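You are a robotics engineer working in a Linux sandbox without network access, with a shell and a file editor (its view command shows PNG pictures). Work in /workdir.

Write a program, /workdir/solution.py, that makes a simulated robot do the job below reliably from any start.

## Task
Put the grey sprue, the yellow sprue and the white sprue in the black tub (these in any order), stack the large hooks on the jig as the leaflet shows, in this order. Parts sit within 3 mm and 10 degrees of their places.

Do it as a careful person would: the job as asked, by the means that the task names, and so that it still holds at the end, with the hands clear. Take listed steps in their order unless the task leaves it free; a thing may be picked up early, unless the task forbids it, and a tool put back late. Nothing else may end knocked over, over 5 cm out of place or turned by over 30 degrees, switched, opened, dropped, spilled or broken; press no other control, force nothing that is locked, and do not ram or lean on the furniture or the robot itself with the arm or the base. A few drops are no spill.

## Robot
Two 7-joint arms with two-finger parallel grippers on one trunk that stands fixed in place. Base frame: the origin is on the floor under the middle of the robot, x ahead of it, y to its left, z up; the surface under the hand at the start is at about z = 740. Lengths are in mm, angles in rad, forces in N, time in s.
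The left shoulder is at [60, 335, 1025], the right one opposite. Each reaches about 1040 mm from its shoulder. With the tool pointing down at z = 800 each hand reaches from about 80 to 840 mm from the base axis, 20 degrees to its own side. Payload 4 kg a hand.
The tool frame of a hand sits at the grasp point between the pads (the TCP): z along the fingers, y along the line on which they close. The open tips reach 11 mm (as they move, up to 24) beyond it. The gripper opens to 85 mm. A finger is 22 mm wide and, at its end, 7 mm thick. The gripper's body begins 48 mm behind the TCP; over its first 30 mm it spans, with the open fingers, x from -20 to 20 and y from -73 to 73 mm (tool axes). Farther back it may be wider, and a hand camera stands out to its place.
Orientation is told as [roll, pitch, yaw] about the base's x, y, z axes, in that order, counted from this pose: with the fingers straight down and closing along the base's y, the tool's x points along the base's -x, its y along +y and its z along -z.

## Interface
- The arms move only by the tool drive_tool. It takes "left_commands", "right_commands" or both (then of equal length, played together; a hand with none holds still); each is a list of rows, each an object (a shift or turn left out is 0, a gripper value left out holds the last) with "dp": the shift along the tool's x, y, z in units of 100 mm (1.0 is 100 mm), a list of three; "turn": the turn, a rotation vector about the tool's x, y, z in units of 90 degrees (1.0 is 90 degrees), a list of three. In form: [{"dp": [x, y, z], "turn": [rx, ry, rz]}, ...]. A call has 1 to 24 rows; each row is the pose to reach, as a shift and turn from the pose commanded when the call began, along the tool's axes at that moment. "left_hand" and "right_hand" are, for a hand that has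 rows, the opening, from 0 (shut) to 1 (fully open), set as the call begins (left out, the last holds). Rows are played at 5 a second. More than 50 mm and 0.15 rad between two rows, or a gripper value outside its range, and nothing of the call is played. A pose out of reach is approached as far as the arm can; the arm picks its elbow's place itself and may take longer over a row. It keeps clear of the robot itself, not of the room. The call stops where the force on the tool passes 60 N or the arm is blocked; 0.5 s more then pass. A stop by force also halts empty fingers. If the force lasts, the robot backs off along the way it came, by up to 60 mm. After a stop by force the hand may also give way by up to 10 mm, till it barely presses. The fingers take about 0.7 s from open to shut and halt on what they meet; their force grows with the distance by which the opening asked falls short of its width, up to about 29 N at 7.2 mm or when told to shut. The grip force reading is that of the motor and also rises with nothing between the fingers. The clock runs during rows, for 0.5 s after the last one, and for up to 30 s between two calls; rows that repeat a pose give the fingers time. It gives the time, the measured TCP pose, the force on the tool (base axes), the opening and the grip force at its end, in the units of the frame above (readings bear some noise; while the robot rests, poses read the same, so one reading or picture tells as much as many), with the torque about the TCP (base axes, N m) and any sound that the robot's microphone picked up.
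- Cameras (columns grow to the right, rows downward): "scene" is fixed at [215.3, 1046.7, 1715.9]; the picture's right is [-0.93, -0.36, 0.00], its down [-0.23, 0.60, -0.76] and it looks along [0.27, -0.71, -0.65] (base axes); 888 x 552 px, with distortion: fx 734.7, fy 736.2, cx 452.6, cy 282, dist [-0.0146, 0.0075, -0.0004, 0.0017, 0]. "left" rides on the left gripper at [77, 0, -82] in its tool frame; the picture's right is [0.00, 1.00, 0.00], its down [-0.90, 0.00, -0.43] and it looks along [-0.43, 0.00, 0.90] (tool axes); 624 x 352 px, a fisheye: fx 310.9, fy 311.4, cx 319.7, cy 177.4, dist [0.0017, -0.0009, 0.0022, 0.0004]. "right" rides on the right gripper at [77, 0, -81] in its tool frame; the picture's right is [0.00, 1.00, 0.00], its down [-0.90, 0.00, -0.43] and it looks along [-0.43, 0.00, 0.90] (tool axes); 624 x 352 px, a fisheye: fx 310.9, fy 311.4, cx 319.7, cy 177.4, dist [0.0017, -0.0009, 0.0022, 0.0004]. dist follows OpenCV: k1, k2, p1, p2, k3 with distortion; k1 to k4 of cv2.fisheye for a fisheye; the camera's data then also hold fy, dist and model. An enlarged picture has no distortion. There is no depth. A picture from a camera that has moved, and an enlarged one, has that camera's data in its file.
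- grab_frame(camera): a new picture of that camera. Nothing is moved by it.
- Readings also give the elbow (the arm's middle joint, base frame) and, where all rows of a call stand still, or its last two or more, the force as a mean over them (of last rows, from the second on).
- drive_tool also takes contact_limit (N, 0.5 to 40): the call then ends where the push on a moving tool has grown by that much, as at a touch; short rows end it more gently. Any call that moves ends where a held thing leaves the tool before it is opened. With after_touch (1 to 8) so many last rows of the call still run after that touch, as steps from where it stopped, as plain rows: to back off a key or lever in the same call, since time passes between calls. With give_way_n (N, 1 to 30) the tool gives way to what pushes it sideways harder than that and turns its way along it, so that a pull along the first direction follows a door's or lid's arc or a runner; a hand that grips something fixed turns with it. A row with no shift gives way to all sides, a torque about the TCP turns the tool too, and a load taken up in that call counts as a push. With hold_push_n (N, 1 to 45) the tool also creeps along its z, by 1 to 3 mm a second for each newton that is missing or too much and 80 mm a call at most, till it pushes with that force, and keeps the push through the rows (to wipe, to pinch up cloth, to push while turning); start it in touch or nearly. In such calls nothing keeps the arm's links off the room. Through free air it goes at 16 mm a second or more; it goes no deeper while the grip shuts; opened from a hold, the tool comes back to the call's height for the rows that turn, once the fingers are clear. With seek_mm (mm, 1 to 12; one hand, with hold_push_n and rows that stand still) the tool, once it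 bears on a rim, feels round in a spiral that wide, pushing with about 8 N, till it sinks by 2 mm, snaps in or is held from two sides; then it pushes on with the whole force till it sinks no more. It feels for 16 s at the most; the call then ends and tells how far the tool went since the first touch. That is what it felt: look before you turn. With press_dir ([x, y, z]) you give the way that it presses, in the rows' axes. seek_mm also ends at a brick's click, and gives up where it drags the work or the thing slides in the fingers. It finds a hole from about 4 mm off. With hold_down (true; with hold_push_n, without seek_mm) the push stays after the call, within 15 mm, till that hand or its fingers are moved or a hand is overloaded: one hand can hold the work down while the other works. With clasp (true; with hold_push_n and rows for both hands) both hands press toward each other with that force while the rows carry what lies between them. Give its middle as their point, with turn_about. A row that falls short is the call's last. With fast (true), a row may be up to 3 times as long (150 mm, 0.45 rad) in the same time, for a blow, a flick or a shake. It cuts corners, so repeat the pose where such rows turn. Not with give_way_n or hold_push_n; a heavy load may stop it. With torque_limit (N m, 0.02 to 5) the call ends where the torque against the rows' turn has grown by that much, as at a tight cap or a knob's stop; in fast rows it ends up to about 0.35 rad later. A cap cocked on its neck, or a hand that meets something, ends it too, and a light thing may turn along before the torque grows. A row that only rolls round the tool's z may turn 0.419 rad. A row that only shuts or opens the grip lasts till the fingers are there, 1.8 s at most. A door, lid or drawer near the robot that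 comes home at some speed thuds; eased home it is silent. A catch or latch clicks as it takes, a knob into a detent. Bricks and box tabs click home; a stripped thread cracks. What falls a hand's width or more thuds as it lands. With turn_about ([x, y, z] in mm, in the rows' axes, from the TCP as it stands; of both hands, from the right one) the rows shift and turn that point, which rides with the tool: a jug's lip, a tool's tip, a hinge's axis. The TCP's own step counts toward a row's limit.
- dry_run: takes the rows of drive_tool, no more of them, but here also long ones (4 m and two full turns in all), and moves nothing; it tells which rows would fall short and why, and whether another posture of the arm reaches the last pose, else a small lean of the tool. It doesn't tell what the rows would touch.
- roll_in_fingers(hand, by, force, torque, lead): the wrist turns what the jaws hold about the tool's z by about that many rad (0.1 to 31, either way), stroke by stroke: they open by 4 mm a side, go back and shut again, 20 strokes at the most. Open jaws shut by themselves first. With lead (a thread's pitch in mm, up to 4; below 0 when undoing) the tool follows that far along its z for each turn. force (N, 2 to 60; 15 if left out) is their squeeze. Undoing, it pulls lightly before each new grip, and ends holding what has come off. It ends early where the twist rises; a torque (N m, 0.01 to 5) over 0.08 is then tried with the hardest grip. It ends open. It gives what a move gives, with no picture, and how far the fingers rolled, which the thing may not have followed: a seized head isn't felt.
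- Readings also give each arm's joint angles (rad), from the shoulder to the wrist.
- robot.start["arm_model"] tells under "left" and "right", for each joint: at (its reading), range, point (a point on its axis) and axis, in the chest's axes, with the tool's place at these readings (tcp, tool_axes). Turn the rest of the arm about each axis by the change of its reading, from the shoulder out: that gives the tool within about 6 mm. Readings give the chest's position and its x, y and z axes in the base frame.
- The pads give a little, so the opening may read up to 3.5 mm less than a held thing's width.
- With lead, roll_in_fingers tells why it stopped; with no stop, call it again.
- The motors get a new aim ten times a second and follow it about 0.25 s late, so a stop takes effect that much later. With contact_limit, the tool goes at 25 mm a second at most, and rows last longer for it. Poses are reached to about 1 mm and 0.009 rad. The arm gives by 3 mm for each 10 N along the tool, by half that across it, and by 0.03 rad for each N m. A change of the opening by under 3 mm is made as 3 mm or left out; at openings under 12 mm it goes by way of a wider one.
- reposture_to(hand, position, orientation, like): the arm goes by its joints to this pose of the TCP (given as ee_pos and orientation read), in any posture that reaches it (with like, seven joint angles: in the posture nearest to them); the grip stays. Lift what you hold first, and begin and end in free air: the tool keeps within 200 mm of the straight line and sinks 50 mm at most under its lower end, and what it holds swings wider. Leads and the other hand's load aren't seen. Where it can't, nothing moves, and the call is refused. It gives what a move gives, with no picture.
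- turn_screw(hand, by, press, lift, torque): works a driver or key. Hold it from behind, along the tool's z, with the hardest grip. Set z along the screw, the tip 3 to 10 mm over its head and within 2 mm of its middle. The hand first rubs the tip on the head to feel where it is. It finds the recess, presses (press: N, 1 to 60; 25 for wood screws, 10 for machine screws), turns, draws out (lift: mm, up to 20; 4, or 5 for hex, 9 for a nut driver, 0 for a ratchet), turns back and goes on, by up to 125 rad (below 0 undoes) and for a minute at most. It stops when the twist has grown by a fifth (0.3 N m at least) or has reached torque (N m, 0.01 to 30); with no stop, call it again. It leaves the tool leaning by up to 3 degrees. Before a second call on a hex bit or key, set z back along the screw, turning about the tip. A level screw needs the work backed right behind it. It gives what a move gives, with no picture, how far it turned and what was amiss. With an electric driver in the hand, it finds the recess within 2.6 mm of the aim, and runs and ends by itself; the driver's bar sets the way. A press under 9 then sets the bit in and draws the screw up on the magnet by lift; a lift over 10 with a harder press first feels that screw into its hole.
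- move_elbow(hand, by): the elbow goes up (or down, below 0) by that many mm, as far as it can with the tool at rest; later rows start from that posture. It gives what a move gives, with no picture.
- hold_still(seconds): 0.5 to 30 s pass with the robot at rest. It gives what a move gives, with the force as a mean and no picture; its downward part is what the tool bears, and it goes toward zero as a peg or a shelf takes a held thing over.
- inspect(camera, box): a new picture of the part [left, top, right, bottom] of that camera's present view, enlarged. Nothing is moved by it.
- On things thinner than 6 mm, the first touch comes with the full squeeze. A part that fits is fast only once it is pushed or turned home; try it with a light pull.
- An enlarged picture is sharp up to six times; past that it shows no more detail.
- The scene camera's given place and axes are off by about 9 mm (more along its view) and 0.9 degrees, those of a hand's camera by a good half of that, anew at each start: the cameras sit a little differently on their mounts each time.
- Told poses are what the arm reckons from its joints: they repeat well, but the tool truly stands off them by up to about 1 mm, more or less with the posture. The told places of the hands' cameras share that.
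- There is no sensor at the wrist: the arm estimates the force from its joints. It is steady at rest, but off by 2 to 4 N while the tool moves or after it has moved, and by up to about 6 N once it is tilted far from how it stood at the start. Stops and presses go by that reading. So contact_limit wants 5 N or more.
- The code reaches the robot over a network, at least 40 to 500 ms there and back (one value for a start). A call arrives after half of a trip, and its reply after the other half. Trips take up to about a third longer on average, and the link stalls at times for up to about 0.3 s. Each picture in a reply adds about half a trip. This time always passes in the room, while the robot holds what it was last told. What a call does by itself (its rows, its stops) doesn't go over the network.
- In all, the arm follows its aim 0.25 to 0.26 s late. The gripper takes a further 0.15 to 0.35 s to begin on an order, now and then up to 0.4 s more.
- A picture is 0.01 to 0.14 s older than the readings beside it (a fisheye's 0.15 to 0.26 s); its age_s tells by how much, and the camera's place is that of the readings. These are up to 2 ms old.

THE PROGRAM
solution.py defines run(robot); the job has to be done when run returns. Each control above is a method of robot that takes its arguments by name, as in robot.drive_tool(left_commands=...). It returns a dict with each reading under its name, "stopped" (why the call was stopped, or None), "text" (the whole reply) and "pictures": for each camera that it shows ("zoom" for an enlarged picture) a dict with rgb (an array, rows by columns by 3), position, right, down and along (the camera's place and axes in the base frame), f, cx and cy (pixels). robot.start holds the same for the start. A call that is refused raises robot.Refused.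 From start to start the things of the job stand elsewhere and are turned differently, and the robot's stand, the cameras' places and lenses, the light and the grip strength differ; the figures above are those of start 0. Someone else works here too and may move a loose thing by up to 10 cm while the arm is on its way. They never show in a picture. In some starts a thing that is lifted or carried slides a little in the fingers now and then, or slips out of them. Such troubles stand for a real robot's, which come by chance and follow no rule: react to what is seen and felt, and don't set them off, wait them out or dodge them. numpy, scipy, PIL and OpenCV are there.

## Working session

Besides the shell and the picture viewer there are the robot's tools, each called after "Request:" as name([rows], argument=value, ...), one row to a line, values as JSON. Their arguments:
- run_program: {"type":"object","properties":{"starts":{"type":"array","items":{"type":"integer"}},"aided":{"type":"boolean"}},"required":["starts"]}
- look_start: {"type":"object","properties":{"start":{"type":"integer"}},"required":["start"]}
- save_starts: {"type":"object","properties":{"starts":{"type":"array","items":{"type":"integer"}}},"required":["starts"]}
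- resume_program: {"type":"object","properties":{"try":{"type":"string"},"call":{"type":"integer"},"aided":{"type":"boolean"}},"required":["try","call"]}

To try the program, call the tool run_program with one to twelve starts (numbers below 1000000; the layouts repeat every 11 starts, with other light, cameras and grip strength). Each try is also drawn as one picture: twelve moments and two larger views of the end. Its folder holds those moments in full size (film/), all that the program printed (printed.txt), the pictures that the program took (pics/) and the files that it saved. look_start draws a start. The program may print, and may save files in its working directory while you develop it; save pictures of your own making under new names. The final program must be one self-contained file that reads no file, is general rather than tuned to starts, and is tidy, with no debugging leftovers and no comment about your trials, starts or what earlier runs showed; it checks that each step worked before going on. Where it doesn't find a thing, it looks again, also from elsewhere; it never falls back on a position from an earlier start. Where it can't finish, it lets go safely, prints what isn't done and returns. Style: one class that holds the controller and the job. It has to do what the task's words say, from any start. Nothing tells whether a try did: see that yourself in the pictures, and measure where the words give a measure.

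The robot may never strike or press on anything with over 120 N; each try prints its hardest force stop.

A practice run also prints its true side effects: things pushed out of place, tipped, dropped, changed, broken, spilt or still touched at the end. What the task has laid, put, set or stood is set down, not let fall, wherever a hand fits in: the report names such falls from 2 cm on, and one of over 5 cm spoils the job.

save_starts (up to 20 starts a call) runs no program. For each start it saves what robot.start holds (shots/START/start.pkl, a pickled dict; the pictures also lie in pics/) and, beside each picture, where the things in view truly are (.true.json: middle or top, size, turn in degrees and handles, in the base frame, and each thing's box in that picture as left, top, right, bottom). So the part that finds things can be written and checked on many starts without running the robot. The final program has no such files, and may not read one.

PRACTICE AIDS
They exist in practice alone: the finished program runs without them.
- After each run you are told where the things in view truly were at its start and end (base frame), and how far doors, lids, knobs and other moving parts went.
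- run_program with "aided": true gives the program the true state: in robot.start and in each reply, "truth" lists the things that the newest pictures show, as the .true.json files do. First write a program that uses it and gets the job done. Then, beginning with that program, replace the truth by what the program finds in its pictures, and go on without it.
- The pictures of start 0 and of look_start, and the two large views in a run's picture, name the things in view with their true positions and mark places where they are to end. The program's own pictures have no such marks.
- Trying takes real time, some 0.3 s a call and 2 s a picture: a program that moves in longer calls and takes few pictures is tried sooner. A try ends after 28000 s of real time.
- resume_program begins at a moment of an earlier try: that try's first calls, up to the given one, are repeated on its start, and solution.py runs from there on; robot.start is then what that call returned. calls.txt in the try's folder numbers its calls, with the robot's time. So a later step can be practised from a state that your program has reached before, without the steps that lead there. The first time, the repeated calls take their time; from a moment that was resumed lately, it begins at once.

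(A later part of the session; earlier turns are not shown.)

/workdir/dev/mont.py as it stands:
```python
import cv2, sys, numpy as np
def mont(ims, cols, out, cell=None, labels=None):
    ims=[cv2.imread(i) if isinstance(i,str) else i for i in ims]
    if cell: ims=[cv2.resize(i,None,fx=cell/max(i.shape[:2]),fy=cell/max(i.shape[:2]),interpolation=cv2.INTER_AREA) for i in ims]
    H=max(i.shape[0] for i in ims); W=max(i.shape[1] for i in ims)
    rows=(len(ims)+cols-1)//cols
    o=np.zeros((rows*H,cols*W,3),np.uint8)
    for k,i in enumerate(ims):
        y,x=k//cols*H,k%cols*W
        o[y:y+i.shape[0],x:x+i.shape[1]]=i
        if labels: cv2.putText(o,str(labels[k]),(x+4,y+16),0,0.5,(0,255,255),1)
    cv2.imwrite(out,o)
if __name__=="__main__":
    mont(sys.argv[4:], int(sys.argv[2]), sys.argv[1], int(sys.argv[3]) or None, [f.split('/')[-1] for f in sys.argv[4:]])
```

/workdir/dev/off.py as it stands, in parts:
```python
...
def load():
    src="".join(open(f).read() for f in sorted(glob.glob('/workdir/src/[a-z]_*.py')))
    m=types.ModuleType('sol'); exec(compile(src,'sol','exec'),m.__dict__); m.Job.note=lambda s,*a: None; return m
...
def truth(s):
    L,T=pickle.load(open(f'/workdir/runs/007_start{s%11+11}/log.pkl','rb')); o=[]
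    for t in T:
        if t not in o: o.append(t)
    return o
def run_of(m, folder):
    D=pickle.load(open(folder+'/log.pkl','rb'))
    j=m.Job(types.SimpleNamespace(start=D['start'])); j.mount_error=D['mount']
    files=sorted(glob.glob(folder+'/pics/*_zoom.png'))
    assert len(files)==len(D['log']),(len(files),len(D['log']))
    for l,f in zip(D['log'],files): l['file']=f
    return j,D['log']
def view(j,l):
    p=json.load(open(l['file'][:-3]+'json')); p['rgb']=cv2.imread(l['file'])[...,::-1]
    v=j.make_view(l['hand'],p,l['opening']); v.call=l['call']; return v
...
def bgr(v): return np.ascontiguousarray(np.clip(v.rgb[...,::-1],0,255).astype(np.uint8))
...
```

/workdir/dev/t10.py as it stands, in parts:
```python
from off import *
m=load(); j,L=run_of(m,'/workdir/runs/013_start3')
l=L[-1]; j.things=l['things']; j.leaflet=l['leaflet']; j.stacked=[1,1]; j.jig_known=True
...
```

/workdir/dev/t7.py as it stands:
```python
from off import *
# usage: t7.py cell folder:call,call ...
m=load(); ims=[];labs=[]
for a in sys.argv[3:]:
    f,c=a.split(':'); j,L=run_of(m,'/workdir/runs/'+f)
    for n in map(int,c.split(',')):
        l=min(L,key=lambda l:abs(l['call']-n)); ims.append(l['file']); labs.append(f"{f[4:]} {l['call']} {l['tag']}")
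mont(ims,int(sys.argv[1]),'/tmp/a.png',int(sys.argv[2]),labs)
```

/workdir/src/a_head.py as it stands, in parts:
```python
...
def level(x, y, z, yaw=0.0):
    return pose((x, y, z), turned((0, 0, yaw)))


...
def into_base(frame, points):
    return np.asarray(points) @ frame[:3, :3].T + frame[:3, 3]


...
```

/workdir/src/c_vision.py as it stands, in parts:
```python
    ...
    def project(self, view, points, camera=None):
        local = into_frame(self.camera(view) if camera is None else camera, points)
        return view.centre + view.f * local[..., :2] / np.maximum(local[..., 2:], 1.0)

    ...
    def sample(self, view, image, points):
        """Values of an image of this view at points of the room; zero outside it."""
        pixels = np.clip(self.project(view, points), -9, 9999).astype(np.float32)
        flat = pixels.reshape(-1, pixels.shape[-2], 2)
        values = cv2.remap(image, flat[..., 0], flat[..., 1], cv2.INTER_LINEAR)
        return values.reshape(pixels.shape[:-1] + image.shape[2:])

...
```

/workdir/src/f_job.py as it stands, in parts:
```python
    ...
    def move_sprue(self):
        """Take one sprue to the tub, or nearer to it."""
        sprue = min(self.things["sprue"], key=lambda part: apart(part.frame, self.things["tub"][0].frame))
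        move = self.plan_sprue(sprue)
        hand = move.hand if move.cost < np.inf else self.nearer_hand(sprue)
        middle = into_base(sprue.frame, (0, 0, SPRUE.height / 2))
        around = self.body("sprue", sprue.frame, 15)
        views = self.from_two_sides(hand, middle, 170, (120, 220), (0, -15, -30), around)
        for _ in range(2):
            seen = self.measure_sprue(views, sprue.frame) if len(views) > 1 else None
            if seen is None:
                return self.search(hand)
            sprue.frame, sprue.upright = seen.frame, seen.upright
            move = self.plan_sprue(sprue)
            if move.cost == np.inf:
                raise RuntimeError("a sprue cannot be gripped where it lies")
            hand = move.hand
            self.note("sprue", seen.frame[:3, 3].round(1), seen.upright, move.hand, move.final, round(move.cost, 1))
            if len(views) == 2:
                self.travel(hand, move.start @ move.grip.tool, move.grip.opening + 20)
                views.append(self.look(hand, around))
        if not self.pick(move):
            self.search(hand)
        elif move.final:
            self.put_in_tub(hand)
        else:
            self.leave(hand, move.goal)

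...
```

Request:
run_program(starts=[22,23,24,25,26,27], aided=true)

```text
start 22: the program ran to its end; ended at 679 s after 284 calls; force stops 0; side effects: none; picture: runs/014_start22/film.png
truly, at the start (base frame, mm): grey sprue middle [807.0, 214.0, 751.0], turned 92.0 degrees; black tub top [848.0, -240.0, 744.0], turned -121.0 degrees; yellow sprue middle [420.0, -29.0, 751.0], turned 178.0 degrees; white sprue middle [510.0, 103.0, 751.0], turned 168.0 degrees; counting jig middle [697.0, 26.0, 762.0], turned -47.0 degrees; large hook middle [599.0, 359.0, 753.0], turned -87.0 degrees; large hook middle [616.0, 275.0, 753.0], turned -149.0 degrees; large hook middle [631.0, 203.0, 753.0], turned 120.0 degrees; large hook middle [730.0, 227.0, 753.0], turned -73.0 degrees; large hook middle [689.0, 310.0, 753.0], turned 107.0 degrees; large hook middle [547.0, -122.0, 753.0], turned -14.0 degrees; large hook middle [545.0, -204.0, 753.0], turned -6.0 degrees; large hook middle [546.0, -289.0, 753.0], turned -23.0 degrees; large hook middle [621.0, -136.0, 753.0], turned 158.0 degrees; large hook middle [630.0, -205.0, 753.0], turned 7.0 degrees; cooling board middle [584.0, -212.0, 746.0], turned -91.0 degrees
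truly, at the end (base frame, mm): grey sprue middle [840.0, -286.0, 755.0], turned -2.0 degrees; black tub top [848.0, -240.0, 744.0], turned -121.0 degrees; yellow sprue middle [829.0, -229.0, 755.0], turned -117.0 degrees; white sprue middle [829.0, -270.0, 747.0], turned -119.0 degrees; counting jig middle [697.0, 26.0, 762.0], turned -47.0 degrees; large hook middle [668.0, 58.0, 758.0], turned -47.0 degrees; large hook middle [616.0, 275.0, 753.0], turned -149.0 degrees; large hook middle [730.0, -7.0, 758.0], turned -46.0 degrees; large hook middle [668.0, 58.0, 755.0], turned -47.0 degrees; large hook middle [729.0, -7.0, 755.0], turned -47.0 degrees; large hook middle [730.0, -8.0, 761.0], turned -47.0 degrees; large hook middle [668.0, 57.0, 761.0], turned -47.0 degrees; large hook middle [692.0, 37.0, 763.0], turned -21.0 degrees; large hook middle [621.0, -136.0, 753.0], turned 158.0 degrees; large hook middle [668.0, 57.0, 764.0], turned -47.0 degrees; cooling board middle [656.0, 296.0, 746.0], turned -73.0 degrees
Traceback (most recent call last):
  File "solution.py", line 1468, in run
    main(job)
    ~~~~^^^^^
  File "solution.py", line 1476, in main
    job.work()
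    ~~~~~~~~^^
  File "solution.py", line 1423, in work
    self.stack_hooks()
    ~~~~~~~~~~~~~~~~^^
  File "solution.py", line 1413, in stack_hooks
    self.move_hook()
    ~~~~~~~~~~~~~~^^
  File "solution.py", line 1300, in move_hook
    move = self.choose_hook()
  File "solution.py", line 1296, in choose_hook
    raise RuntimeError("a hook cannot be gripped where it lies")
RuntimeError: a hook cannot be gripped where it lies

[52 t129] LEAVE sprue [520.   0. 740.] 0.0; [87 t209] PICK FAILED 0.1; [88 t210] SEARCH; [125] STOP ): the force on the tool changed by as much as ; [271 t647] SLID 0.72 0.84 [-0.1  0.1  2.5] [ 0.5 -2.  -1.1] 38.5; [272] STOP ): the held thing left the tool; the commanded ; [273 t651] SEARCH

start 23: the program ran to its end; ended at 728 s after 342 calls; force stops 0; side effects: none; picture: runs/014_start23/film.png
truly, at the start (base frame, mm): grey sprue middle [415.0, 99.0, 751.0], turned 39.0 degrees; black tub top [774.0, -239.0, 744.0], turned -91.0 degrees; yellow sprue middle [537.0, -7.0, 751.0], turned -111.0 degrees; white sprue middle [713.0, 354.0, 751.0], turned 3.0 degrees; counting jig middle [673.0, 6.0, 762.0], turned 124.0 degrees; large hook middle [509.0, 343.0, 753.0], turned -103.0 degrees; large hook middle [502.0, 257.0, 753.0], turned -165.0 degrees; large hook middle [497.0, 184.0, 753.0], turned 104.0 degrees; large hook middle [600.0, 180.0, 753.0], turned -89.0 degrees; large hook middle [582.0, 271.0, 753.0], turned 91.0 degrees; large hook middle [445.0, -120.0, 753.0], turned -43.0 degrees; large hook middle [403.0, -191.0, 753.0], turned -35.0 degrees; large hook middle [362.0, -265.0, 753.0], turned -52.0 degrees; large hook middle [502.0, -167.0, 753.0], turned 129.0 degrees; large hook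 middle [476.0, -232.0, 753.0], turned -22.0 degrees; cooling board middle [547.0, 266.0, 746.0], turned -89.0 degrees
truly, at the end (base frame, mm): grey sprue middle [795.0, -202.0, 755.0], turned 100.0 degrees; black tub top [774.0, -239.0, 744.0], turned -91.0 degrees; yellow sprue middle [781.0, -280.0, 755.0], turned -51.0 degrees; white sprue middle [765.0, -242.0, 755.0], turned 66.0 degrees; counting jig middle [673.0, 6.0, 762.0], turned 124.0 degrees; large hook middle [647.0, 44.0, 758.0], turned 123.0 degrees; large hook middle [646.0, 46.0, 767.0], turned 124.0 degrees; large hook middle [647.0, 44.0, 755.0], turned 123.0 degrees; large hook middle [696.0, -29.0, 755.0], turned 124.0 degrees; large hook middle [697.0, -29.0, 758.0], turned 124.0 degrees; large hook middle [645.0, 46.0, 764.0], turned 123.0 degrees; large hook middle [647.0, 45.0, 761.0], turned 123.0 degrees; large hook middle [697.0, -29.0, 767.0], turned 125.0 degrees; large hook middle [697.0, -30.0, 761.0], turned 124.0 degrees; large hook middle [696.0, -28.0, 764.0], turned 124.0 degrees; cooling board middle [432.0, -216.0, 746.0], turned -120.0 degrees
cpu 72 calls 342 time 727.5
[97 t192] SURVEY; [117 t233] SURVEY; [135 t276] SURVEY; [342 t728] END 2 [5, 5]

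start 24: the program ran to its end; ended at 96 s after 45 calls; force stops 0; side effects: none; picture: runs/014_start24/film.png
truly, at the start (base frame, mm): grey sprue middle [707.0, 97.0, 751.0], turned 63.0 degrees; black tub top [797.0, -91.0, 744.0], turned -91.0 degrees; yellow sprue middle [448.0, 159.0, 751.0], turned 72.0 degrees; white sprue middle [707.0, 285.0, 751.0], turned -91.0 degrees; counting jig middle [605.0, 165.0, 762.0], turned -90.0 degrees; large hook middle [486.0, 540.0, 753.0], turned -97.0 degrees; large hook middle [487.0, 454.0, 753.0], turned -159.0 degrees; large hook middle [490.0, 381.0, 753.0], turned 110.0 degrees; large hook middle [592.0, 387.0, 753.0], turned -83.0 degrees; large hook middle [566.0, 475.0, 753.0], turned 97.0 degrees; large hook middle [518.0, -48.0, 753.0], turned -9.0 degrees; large hook middle [523.0, -130.0, 753.0], turned -1.0 degrees; large hook middle [530.0, -214.0, 753.0], turned -18.0 degrees; large hook middle [592.0, -55.0, 753.0], turned 162.0 degrees; large hook middle [607.0, -123.0, 753.0], turned 12.0 degrees; cooling board middle [561.0, -135.0, 746.0], turned -86.0 degrees
truly, at the end (base frame, mm): grey sprue middle [707.0, 97.0, 751.0], turned 63.0 degrees; black tub top [797.0, -91.0, 744.0], turned -91.0 degrees; yellow sprue middle [448.0, 159.0, 751.0], turned 72.0 degrees; white sprue middle [707.0, 285.0, 751.0], turned -91.0 degrees; counting jig middle [605.0, 165.0, 762.0], turned -90.0 degrees; large hook middle [486.0, 540.0, 753.0], turned -97.0 degrees; large hook middle [487.0, 454.0, 753.0], turned -159.0 degrees; large hook middle [490.0, 381.0, 753.0], turned 110.0 degrees; large hook middle [592.0, 387.0, 753.0], turned -83.0 degrees; large hook middle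 [566.0, 475.0, 753.0], turned 97.0 degrees; large hook middle [518.0, -48.0, 753.0], turned -9.0 degrees; large hook middle [523.0, -130.0, 753.0], turned -1.0 degrees; large hook middle [530.0, -214.0, 753.0], turned -18.0 degrees; large hook middle [592.0, -55.0, 753.0], turned 162.0 degrees; large hook middle [607.0, -123.0, 753.0], turned 12.0 degrees; tub middle [797.0, -91.0, 760.0], turned -91.0 degrees
Traceback (most recent call last):
  File "solution.py", line 1468, in run
    main(job)
    ~~~~^^^^^
  File "solution.py", line 1476, in main
    job.work()
    ~~~~~~~~^^
  File "solution.py", line 1422, in work
    self.clear_sprues()
    ~~~~~~~~~~~~~~~~~^^
  File "solution.py", line 1399, in clear_sprues
    self.move_sprue()
    ~~~~~~~~~~~~~~~^^
  File "solution.py", line 1253, in move_sprue
    raise RuntimeError("a sprue cannot be gripped where it lies")
RuntimeError: a sprue cannot be gripped where it lies

start 25: the program ran to its end; ended at 1306 s after 490 calls; force stops 0; side effects: none; picture: runs/014_start25/film.png
truly, at the start (base frame, mm): grey sprue middle [504.0, 203.0, 751.0], turned 43.0 degrees; black tub top [769.0, -216.0, 744.0], turned -87.0 degrees; yellow sprue middle [445.0, 1.0, 751.0], turned 147.0 degrees; white sprue middle [828.0, 208.0, 751.0], turned -69.0 degrees; counting jig middle [746.0, 67.0, 762.0], turned 23.0 degrees; large hook middle [604.0, 414.0, 753.0], turned -96.0 degrees; large hook middle [607.0, 328.0, 753.0], turned -158.0 degrees; large hook middle [611.0, 255.0, 753.0], turned 111.0 degrees; large hook middle [713.0, 263.0, 753.0], turned -82.0 degrees; large hook middle [685.0, 351.0, 753.0], turned 98.0 degrees; large hook middle [534.0, -149.0, 753.0], turned -2.0 degrees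; large hook middle [549.0, -230.0, 753.0], turned 6.0 degrees; large hook middle [567.0, -313.0, 753.0], turned -11.0 degrees; large hook middle [609.0, -147.0, 753.0], turned 170.0 degrees; large hook middle [631.0, -213.0, 753.0], turned 19.0 degrees; cooling board middle [588.0, -230.0, 746.0], turned -79.0 degrees
truly, at the end (base frame, mm): grey sprue middle [787.0, -184.0, 755.0], turned 70.0 degrees; black tub top [769.0, -216.0, 744.0], turned -87.0 degrees; yellow sprue middle [778.0, -244.0, 755.0], turned -154.0 degrees; white sprue middle [840.0, 136.0, 750.0], turned -77.0 degrees; counting jig middle [746.0, 67.0, 762.0], turned 23.0 degrees; large hook middle [633.0, 415.0, 750.0], turned -104.0 degrees; large hook middle [789.0, 85.0, 755.0], turned 23.0 degrees; large hook middle [790.0, 86.0, 758.0], turned 23.0 degrees; large hook middle [663.0, -62.0, 741.0], turned -17.0 degrees; large hook middle [707.0, 51.0, 755.0], turned 23.0 degrees; large hook middle [707.0, 50.0, 758.0], turned 23.0 degrees; large hook middle [706.0, 51.0, 761.0], turned 23.0 degrees; large hook middle [708.0, 51.0, 764.0], turned 21.0 degrees; large hook middle [660.0, 10.0, 751.0], turned 49.0 degrees; large hook middle [790.0, 86.0, 761.0], turned 23.0 degrees; leaflet middle [965.0, 112.0, 873.0], turned -90.0 degrees
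Traceback (most recent call last):
  File "solution.py", line 1468, in run
    main(job)
    ~~~~^^^^^
  File "solution.py", line 1476, in main
    job.work()
    ~~~~~~~~^^
  File "solution.py", line 1423, in work
    self.stack_hooks()
    ~~~~~~~~~~~~~~~~^^
  File "solution.py", line 1413, in stack_hooks
    self.move_hook()
    ~~~~~~~~~~~~~~^^
  File "solution.py", line 1300, in move_hook
    move = self.choose_hook()
  File "solution.py", line 1296, in choose_hook
    raise RuntimeError("a hook cannot be gripped where it lies")
RuntimeError: a hook cannot be gripped where it lies

[52] STOP ): the held thing left the tool; the commanded ; [53 t125] SEARCH; [89] STOP : the held thing left the tool; the commanded p; [90 t199] SEARCH; [115 t252] SURVEY; [135 t295] SURVEY; [153 t342] SURVEY; [185] STOP : the held thing left the tool; the commanded p; [186 t438] SEARCH; [223 t526] PICK FAILED 0.6; [224 t527] SEARCH; [235 t552] PICK FAILED 0.1; [236 t554] SEARCH; [248] STOP ): the held thing left the tool; the commanded ; [249 t585] SEARCH; [265] STOP : the held thing left the tool; the commanded p; [267 t642] PICK FAILED -4.9; [268 t643] SEARCH; [336] STOP : the held thing left the tool; the commanded p; [338 t840] PICK FAILED -2.8; [339 t841] SEARCH; [349 t883] LEAVE hook [ 530. -157.  754.] 0.0; [378 t966] LEAVE hook [ 530. -157.  754.] 0.0; [390] STOP ): the held thing left the tool; the commanded ; [391 t994] SEARCH; [447 t1190] LEAVE hook [ 522. -147.  754.] 0.0;

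start 26: the program ran to its end; ended at 741 s after 333 calls; force stops 0; side effects: none; picture: runs/014_start26/film.png
truly, at the start (base frame, mm): grey sprue middle [546.0, 138.0, 751.0], turned -29.0 degrees; black tub top [837.0, -50.0, 744.0], turned -124.0 degrees; yellow sprue middle [493.0, 31.0, 751.0], turned -126.0 degrees; white sprue middle [706.0, 370.0, 751.0], turned -158.0 degrees; counting jig middle [651.0, 105.0, 762.0], turned 104.0 degrees; large hook middle [487.0, 456.0, 753.0], turned -121.0 degrees; large hook middle [454.0, 377.0, 753.0], turned 177.0 degrees; large hook middle [426.0, 310.0, 753.0], turned 86.0 degrees; large hook middle [522.0, 274.0, 753.0], turned -107.0 degrees; large hook middle [534.0, 365.0, 753.0], turned 73.0 degrees; large hook middle [515.0, -59.0, 753.0], turned -14.0 degrees; large hook middle [513.0, -141.0, 753.0], turned -7.0 degrees; large hook middle [513.0, -226.0, 753.0], turned -23.0 degrees; large hook middle [589.0, -73.0, 753.0], turned 157.0 degrees; large hook middle [597.0, -142.0, 753.0], turned 6.0 degrees; cooling board middle [499.0, 372.0, 746.0], turned -107.0 degrees
truly, at the end (base frame, mm): grey sprue middle [834.0, -94.0, 755.0], turned 31.0 degrees; black tub top [837.0, -50.0, 744.0], turned -124.0 degrees; yellow sprue middle [818.0, -42.0, 755.0], turned -67.0 degrees; white sprue middle [802.0, -83.0, 755.0], turned -99.0 degrees; counting jig middle [651.0, 105.0, 762.0], turned 104.0 degrees; large hook middle [639.0, 149.0, 758.0], turned 103.0 degrees; large hook middle [661.0, 65.0, 764.0], turned 104.0 degrees; large hook middle [639.0, 151.0, 755.0], turned 103.0 degrees; large hook middle [660.0, 64.0, 755.0], turned 103.0 degrees; large hook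 middle [660.0, 63.0, 758.0], turned 103.0 degrees; large hook middle [640.0, 152.0, 764.0], turned 104.0 degrees; large hook middle [661.0, 64.0, 761.0], turned 103.0 degrees; large hook middle [660.0, 64.0, 767.0], turned 103.0 degrees; large hook middle [640.0, 151.0, 761.0], turned 104.0 degrees; large hook middle [639.0, 151.0, 767.0], turned 104.0 degrees; cooling board middle [499.0, 372.0, 746.0], turned -107.0 degrees
cpu 173 calls 333 time 741.1
[93] STOP : the force on the tool changed by as much as w; [111 t227] SLID 0.72 0.88 [-1.2  0.1 -3.4] [-0.9 -3.4 -0.2] 53.3; [283 t582] SURVEY; [309 t653] SURVEY; [333 t741] END 3 [5, 5]

start 27: the program ran to its end; ended at 101 s after 47 calls; force stops 0; side effects: none; picture: runs/014_start27/film.png
truly, at the start (base frame, mm): grey sprue middle [731.0, 114.0, 751.0], turned -140.0 degrees; black tub top [798.0, -142.0, 744.0], turned -99.0 degrees; yellow sprue middle [449.0, -118.0, 751.0], turned 153.0 degrees; white sprue middle [687.0, 249.0, 751.0], turned 60.0 degrees; counting jig middle [514.0, 179.0, 762.0], turned 170.0 degrees; large hook middle [500.0, 470.0, 753.0], turned -95.0 degrees; large hook middle [504.0, 384.0, 753.0], turned -157.0 degrees; large hook middle [509.0, 312.0, 753.0], turned 112.0 degrees; large hook middle [611.0, 321.0, 753.0], turned -81.0 degrees; large hook middle [581.0, 409.0, 753.0], turned 99.0 degrees; large hook middle [542.0, -29.0, 753.0], turned -14.0 degrees; large hook middle [540.0, -111.0, 753.0], turned -6.0 degrees; large hook middle [541.0, -196.0, 753.0], turned -23.0 degrees; large hook middle [615.0, -42.0, 753.0], turned 158.0 degrees; large hook middle [624.0, -111.0, 753.0], turned 7.0 degrees; cooling board middle [547.0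, 400.0, 746.0], turned -81.0 degrees
truly, at the end (base frame, mm): grey sprue middle [731.0, 114.0, 751.0], turned -140.0 degrees; black tub top [798.0, -142.0, 744.0], turned -99.0 degrees; yellow sprue middle [449.0, -118.0, 751.0], turned 153.0 degrees; white sprue middle [687.0, 249.0, 751.0], turned 60.0 degrees; counting jig middle [514.0, 179.0, 762.0], turned 170.0 degrees; large hook middle [500.0, 470.0, 753.0], turned -95.0 degrees; large hook middle [504.0, 384.0, 753.0], turned -157.0 degrees; large hook middle [509.0, 312.0, 753.0], turned 112.0 degrees; large hook middle [611.0, 321.0, 753.0], turned -81.0 degrees; large hook middle [581.0, 409.0, 753.0], turned 99.0 degrees; large hook middle [542.0, -29.0, 753.0], turned -14.0 degrees; large hook middle [540.0, -111.0, 753.0], turned -6.0 degrees; large hook middle [541.0, -196.0, 753.0], turned -23.0 degrees; large hook middle [615.0, -42.0, 753.0], turned 158.0 degrees; large hook middle [624.0, -111.0, 753.0], turned 7.0 degrees; leaflet middle [911.0, 226.0, 873.0], turned -93.0 degrees
Traceback (most recent call last):
  File "solution.py", line 1468, in run
    main(job)
    ~~~~^^^^^
  File "solution.py", line 1476, in main
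    job.work()
    ~~~~~~~~^^
  File "solution.py", line 1422, in work
    self.clear_sprues()
    ~~~~~~~~~~~~~~~~~^^
  File "solution.py", line 1399, in clear_sprues
    self.move_sprue()
    ~~~~~~~~~~~~~~~^^
  File "solution.py", line 1253, in move_sprue
    raise RuntimeError("a sprue cannot be gripped where it lies")
RuntimeError: a sprue cannot be gripped where it lies
```

```bash
cd /workdir/runs && for s in 24 27; do echo == $s; cut -c1-170 014_start$s/notes.txt; done; echo == 23; grep -v -E "stack |hook \[|plan |held|plate|entry|threaded|picked (left|right) short .* of 5[3]|of 38" 014_start23/notes.txt | head -45 | cut -c1-150; echo == 22; head -42 014_start22/notes.txt | cut -c1-150; tail -22 014_start22/notes.txt | cut -c1-150
```

```text
== 24
[10 t19] stock {'jig': 1, 'tub': 0, 'board': 2, 'hook': 10, 'sprue': 0}
[20 t38] calibrated right [-1.53 -3.76 -5.12 -1.19 -0.27  0.15] 5 9 0.53 [753.7 754.  754.3] 0.64
[32 t61] calibrated left [ 1.94 -5.15 -6.94 -0.39  0.01  0.05] 5 12 0.4 [753.5 753.4 753.5] 0.36
[41 t79] stock {'jig': 1, 'tub': 1, 'board': 2, 'hook': 10, 'sprue': 3}
[45 t96] stalk score 1.61 1373
== 27
[10 t20] stock {'jig': 1, 'tub': 0, 'board': 2, 'hook': 10, 'sprue': 0}
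[20 t39] calibrated right [-0.02 -0.03 -8.09 -0.41  0.27 -0.41] 5 8 0.36 [753.7 753.8] 0.19
[32 t62] calibrated left [ 5.85  1.35 -5.86 -0.07 -0.99 -0.39] 5 10 0.41 [753.7 754.  753.8] 0.42
[41 t82] stock {'jig': 1, 'tub': 1, 'board': 2, 'hook': 10, 'sprue': 3}
[45 t98] stalk score 1.79 851
[45 t98] sprue [738.2 107.8 740. ] True right True 1.6
[47 t101] stalk score 1.68 520
== 23
[10 t19] stock {'jig': 1, 'tub': 0, 'board': 2, 'hook': 10, 'sprue': 0}
[20 t39] calibrated right [-2.22  0.63  1.83  0.1  -0.42 -0.43] 5 11 0.31 [753.9 753.8 753.9] 0.21
[32 t61] calibrated left [ 2.17  1.72  2.6  -0.06 -0.19  1.36] 5 16 0.48 [753.4 753.5 753.4 753.7] 0.64
[41 t80] stock {'jig': 1, 'tub': 1, 'board': 2, 'hook': 10, 'sprue': 3}
[45 t96] stalk score 2.38 703
[45 t96] sprue [543.9 -11.2 740. ] True right True 0.4
[47 t102] stalk score 2.39 548
[47 t102] sprue [543.9 -11.2 740. ] True right True 0.4
[50 t108] picked right short 0.44 width 5.2 of 5.0 err [-0.35 -0.4   0.64]
[53 t112] tub 0.66 0.93 [-0.7 -0.5  1.7]
[55 t116] set down short -0.1
[59 t121] stock {'jig': 1, 'tub': 1, 'board': 2, 'hook': 10, 'sprue': 2}
[59 t121] tub lengths [10. 77.]
[59 t121] in tub 1
[63 t129] stalk score 2.5 757
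[63 t129] sprue [410.2 105.3 740. ] True right True 0.8
[66 t135] stalk score 2.49 558
[66 t135] sprue [410.2 105.3 740. ] True right True 0.8
[69 t142] picked right short -0.29 width 5.2 of 5.0 err [-0.07 -0.39 -0.19]
[72 t147] tub 0.56 0.82 [-0.9  0.3  0.8]
[74 t150] set down short -0.1
[78 t156] stock {'jig': 1, 'tub': 1, 'board': 2, 'hook': 10, 'sprue': 1}
[78 t156] tub lengths [11. 46. 77.]
[78 t156] in tub 2
[83 t166] stalk score 2.74 823
[83 t166] sprue [714.  361.7 740. ] True left True 4.8
[85 t172] stalk score 2.31 490
[85 t172] sprue [714.  360.7 740. ] True left True 4.8
[88 t178] picked left short 0.1 width 4.8 of 5.0 err [-0.08  0.38  0.3 ]
[91 t183] tub 0.66 0.99 [ 1.2 -0.1  0.8]
[93 t187] set down short 1.4
[97 t192] stock {'jig': 1, 'tub': 1, 'board': 2, 'hook': 10, 'sprue': 0}
[97 t192] tub lengths [ 15.   9.  25. 153.]
[97 t192] in tub 2
[97 t192] SURVEY
[117 t233] stock {'jig': 1, 'tub': 1, 'board': 2, 'hook': 10, 'sprue': 0}
[117 t233] SURVEY
[135 t276] stock {'jig': 1, 'tub': 1, 'board': 2, 'hook': 10, 'sprue': 0}
[135 t276] SURVEY
[153 t320] stock {'jig': 1, 'tub': 1, 'board': 2, 'hook': 10, 'sprue': 0}
[158 t340] stock {'jig': 1, 'tub': 1, 'board': 2, 'hook': 10, 'sprue': 0}
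[176 t380] stock {'jig': 1, 'tub': 1, 'board': 2, 'hook': 9, 'sprue': 0}
[193 t413] stock {'jig': 1, 'tub': 1, 'board': 2, 'hook': 8, 'sprue': 0}
[211 t449] stock {'jig': 1, 'tub': 1, 'board': 2, 'hook': 7, 'sprue': 0}
[228 t483] stock {'jig': 1, 'tub': 1, 'board': 2, 'hook': 6, 'sprue': 0}
== 22
[10 t21] stock {'jig': 1, 'tub': 0, 'board': 2, 'hook': 10, 'sprue': 0}
[20 t44] calibrated right [-4.16  2.04  6.62 -1.05  0.12 -0.19] 5 9 0.41 [753.9 753.9 753.5] 0.23
[32 t71] calibrated left [ 1.37 -0.54  2.6   0.17 -0.14 -0.24] 5 19 0.34 [753.4 753.3 753.5 753.2 753. ] 0.25
[41 t92] stock {'jig': 1, 'tub': 1, 'board': 2, 'hook': 10, 'sprue': 3}
[46 t115] stalk score 2.2 993
[46 t115] sprue [798.  213.2 740. ] True left False 5.4
[48 t119] stalk score 2.03 570
[48 t119] sprue [798.  213.2 740. ] True left False 5.4
[51 t127] picked left short 0.21 width 4.8 of 5.0 err [0.38 0.37 0.51]
[52 t129] LEAVE sprue [520.   0. 740.] 0.0
[55 t137] set down short 0.0
[62 t154] stalk score 2.51 834
[62 t154] sprue [521.   0. 740.] True right True 1.3
[64 t158] stalk score 2.06 481
[64 t158] sprue [520.   0. 740.] True right True 1.3
[67 t166] picked right short 0.27 width 4.8 of 5.0 err [ 0.32 -0.08  0.57]
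[70 t171] tub 0.65 0.95 [-0.1 -0.1  2.2]
[72 t176] set down short -0.1
[76 t182] stock {'jig': 1, 'tub': 1, 'board': 2, 'hook': 10, 'sprue': 2}
[76 t182] tub lengths [44. 36. 32. 11. 19.]
[76 t182] in tub 2
[80 t190] stalk score 2.71 936
[80 t190] sprue [418.  -37.6 740. ] True right True 1.2
[82 t197] stalk score 2.7 609
[82 t197] sprue [418.  -37.6 740. ] True right True 1.2
[85 t205] picked right short 0.07 width 0.0 of 5.0 err [ 0.04 -0.28  0.17]
[87 t209] PICK FAILED 0.1
[88 t210] SEARCH
[92 t218] stock {'jig': 1, 'tub': 1, 'board': 2, 'hook': 10, 'sprue': 2}
[96 t227] stalk score 2.67 867
[96 t227] sprue [478.9   5.8 740. ] True right True 1.2
[98 t231] stalk score 2.56 603
[98 t231] sprue [478.9   5.8 740. ] True right True 1.2
[101 t238] picked right short -0.03 width 4.8 of 5.0 err [-0.09 -0.08  0.07]
[104 t244] tub 0.71 1.0 [0.  0.2 0.8]
[106 t248] set down short 0.3
[110 t254] stock {'jig': 1, 'tub': 1, 'board': 2, 'hook': 10, 'sprue': 1}
[110 t254] tub lengths [14. 40. 79. 35. 32. 13. 18.]
[110 t254] in tub 3
[114 t263] stalk score 2.46 890
[114 t263] sprue [507.1  95.  740. ] True right True 1.3
[117 t270] stalk score 2.47 539
[250 t594] picked right short 0.55 width 38.5 of 38.7 err [-0.02  0.04  0.85]
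[253 t598] held 0.75 0.88 [-0.7 -0.4  1.8] [ 0.2 -1.6 -0.2] 38.5
[253 t598] plate 0.77 1.0 [-0.77 -0.41 -0.77] [695.58  25.65 746.86] -46.5
[254 t601] entry off [ 0.15 -0.01  0.02]
[255 t603] threaded; off [-0.07  0.2   1.51] [-0.3, -0.5, 3.8]
[262 t622] stack 0 [0.13 0.3  0.26 0.35 0.33 0.29]
[262 t622] stack 1 [0.13 0.27 0.39 0.42 0.29 0.26]
[262 t622] stock {'jig': 1, 'tub': 1, 'board': 2, 'hook': 3, 'sprue': 0}
[262 t622] fallen 40 (array([677.6, -37.9, 766.4]), np.float64(137.0), np.float64(0.22), np.float64(0.24))
[265 t636] hook [ 544.5 -289.4  754.1] moved [-0.1  0.2  0.4] tilt 0.8 0.99 0.99
[265 t636] plan right True 38.7 -6 False 1.0
[268 t643] picked right short -0.43 width 38.5 of 38.7 err [ 0.62 -0.05 -0.13]
[271 t647] SLID 0.72 0.84 [-0.1  0.1  2.5] [ 0.5 -2.  -1.1] 38.5
[271 t647] plate 0.76 1.0 [-0.71 -0.64 -0.84] [695.48  25.72 746.89] -46.47
[272] STOPPED stopped in row 2 (right hand): the held thing left the tool; the commanded pose is now the measured one
[273 t651] SEARCH
[279 t663] stock {'jig': 1, 'tub': 1, 'board': 2, 'hook': 3, 'sprue': 0}
[284 t678] stack 0 [0.13 0.19 0.23 0.35 0.32 0.28]
[284 t678] stack 1 [0.13 0.28 0.4  0.41 0.35 0.26]
[284 t678] stock {'jig': 1, 'tub': 1, 'board': 2, 'hook': 3, 'sprue': 0}
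[284 t678] fallen 29 (array([694. , -60.5, 758.8]), np.float64(16.0), np.float64(0.17), np.float64(0.19))
[284 t678] fallen 40 (array([553.3,  -8.1, 760. ]), np.float64(75.0), np.float64(0.0), np.float64(0.0))
```

```bash
cd /workdir/dev && python3 t7.py 4 400 014_start24:43,45 014_start27:43,45,47 014_start23:45,59,97 014_start22:76,110,128 014_start26:97
```

```text
(no output)
```

View /tmp/a.png

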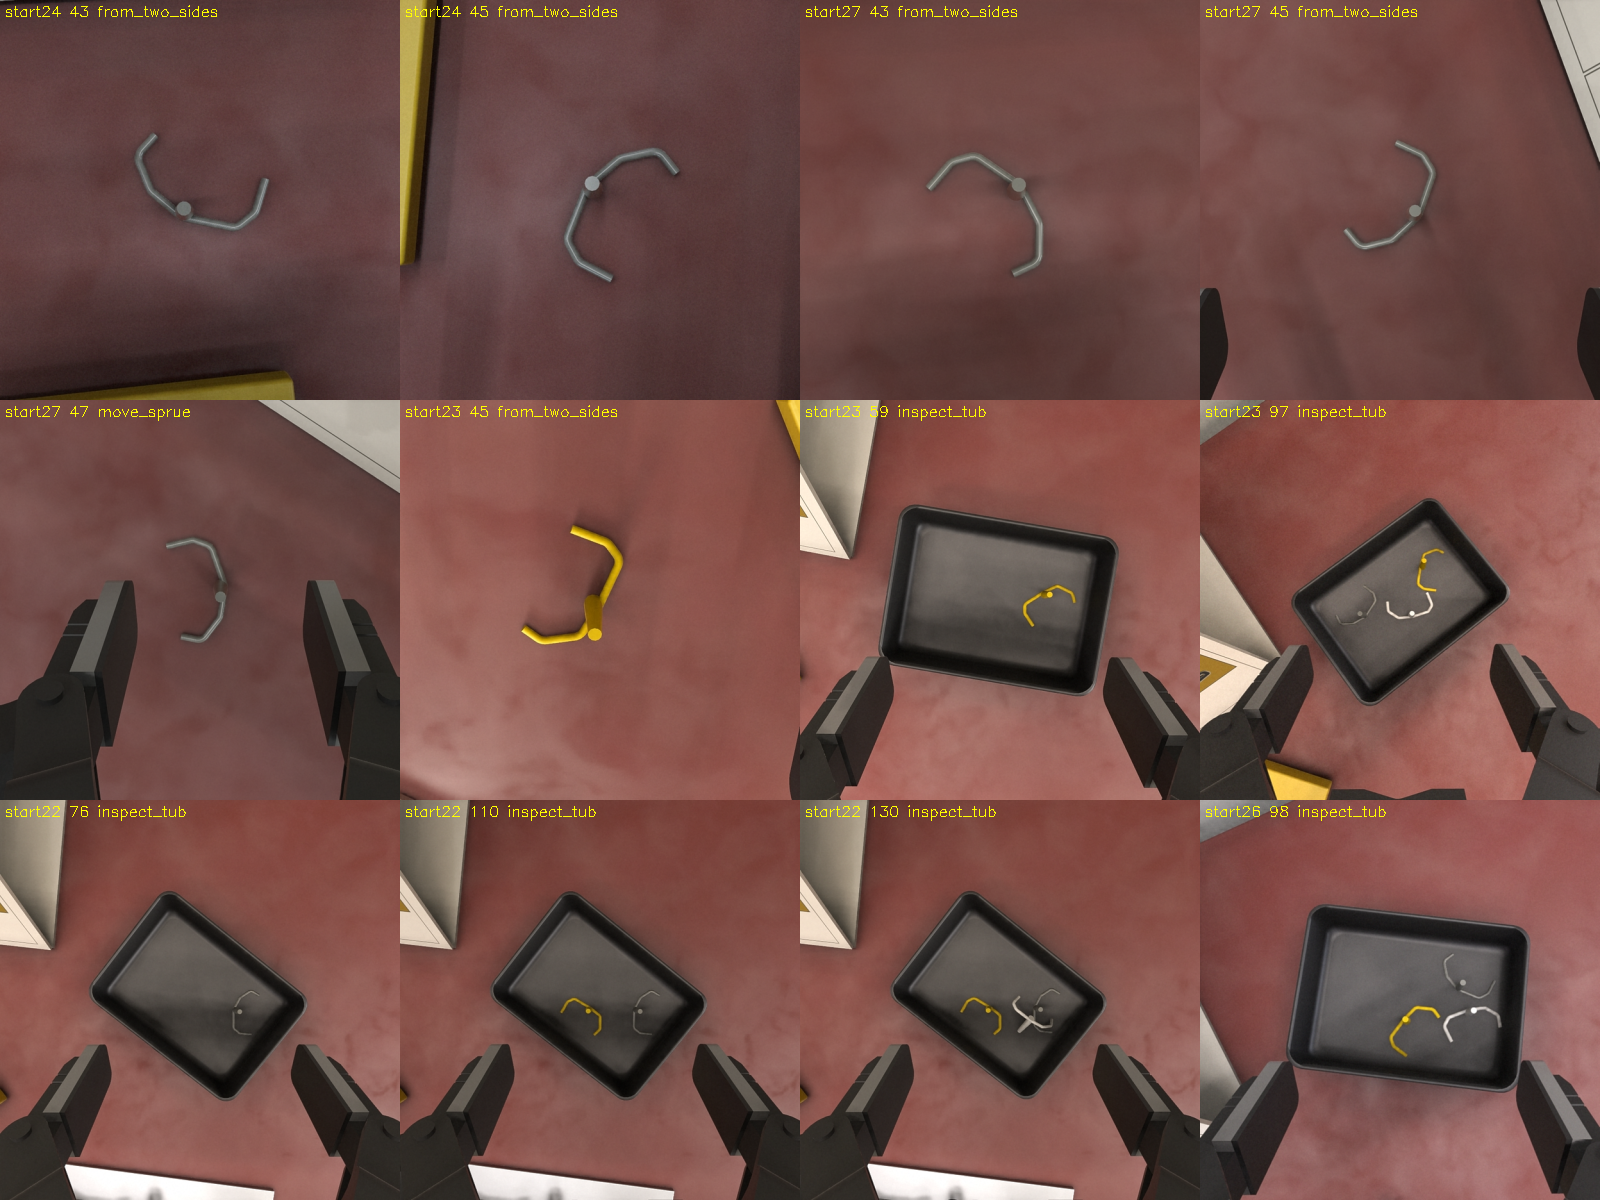

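```bash
cd /workdir/dev && cat > t11.py <<'E'
from off import *
m=load()
for s in range(11):
    print(s,[(t['name'][:2],t['size']) for t in truth(s) if 'sprue' in t['name']])
ims=[]
for r in ['014_start22','014_start23','014_start25','014_start26','013_start3']:
    j,L=run_of(m,'/workdir/runs/'+r); seen=set()
    for l in L:
        if l['tag']=='from_two_sides' and l['call']<130:
            v=view(j,l)
            for t in l['truth']:
                if 'sprue' in t['name'] and t['name'] not in seen and t['tilt']==0 and t['centre'][2]<752:
                    p=j.project(v,np.array(t['centre']))
                    if np.abs(p-np.array(v.rgb.shape[1::-1])/2).max()<130 and v.f>500:
                        seen.add(t['name'])
                        F=m.level(*t['centre'][:2],741.5,np.radians(t['yaw']))
                        x,y=np.meshgrid(np.arange(-30,30,0.2),np.arange(20,-20,-0.2))
                        g=m.into_base(F,np.dstack([x,y,0*x]))
                        im=j.sample(v,bgr(v),g); cv2.putText(im,r[9:]+t['name'][:2],(3,14),0,0.5,(0,255,255)); ims.append((t['name'],im))
ims.sort(key=lambda a:a[0]); ims=[i for _,i in ims]
while len(ims)%5: ims.append(ims[0]*0)
cv2.imwrite('/tmp/a.png',np.vstack([np.hstack(ims[k:k+5]) for k in range(0,len(ims),5)]))
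E
python3 t11.py
```

```text
0 [('gr', [45.0, 24.0, 22.0]), ('ye', [43.0, 21.0, 22.0]), ('wh', [44.0, 22.0, 22.0])]
1 [('gr', [45.0, 24.0, 22.0]), ('ye', [43.0, 21.0, 22.0]), ('wh', [44.0, 22.0, 22.0])]
2 [('gr', [45.0, 24.0, 22.0]), ('ye', [43.0, 21.0, 22.0]), ('wh', [44.0, 22.0, 22.0])]
3 [('gr', [45.0, 24.0, 22.0]), ('ye', [43.0, 21.0, 22.0]), ('wh', [44.0, 22.0, 22.0])]
4 [('gr', [45.0, 24.0, 22.0]), ('ye', [43.0, 21.0, 22.0]), ('wh', [44.0, 22.0, 22.0])]
5 [('gr', [45.0, 24.0, 22.0]), ('ye', [43.0, 21.0, 22.0]), ('wh', [44.0, 22.0, 22.0])]
6 [('gr', [45.0, 24.0, 22.0]), ('ye', [43.0, 21.0, 22.0]), ('wh', [44.0, 22.0, 22.0])]
7 [('gr', [45.0, 24.0, 22.0]), ('ye', [43.0, 21.0, 22.0]), ('wh', [44.0, 22.0, 22.0])]
8 [('gr', [45.0, 24.0, 22.0]), ('ye', [43.0, 21.0, 22.0]), ('wh', [44.0, 22.0, 22.0])]
9 [('gr', [45.0, 24.0, 22.0]), ('ye', [43.0, 21.0, 22.0]), ('wh', [44.0, 22.0, 22.0])]
10 [('gr', [45.0, 24.0, 22.0]), ('ye', [43.0, 21.0, 22.0]), ('wh', [44.0, 22.0, 22.0])]
```

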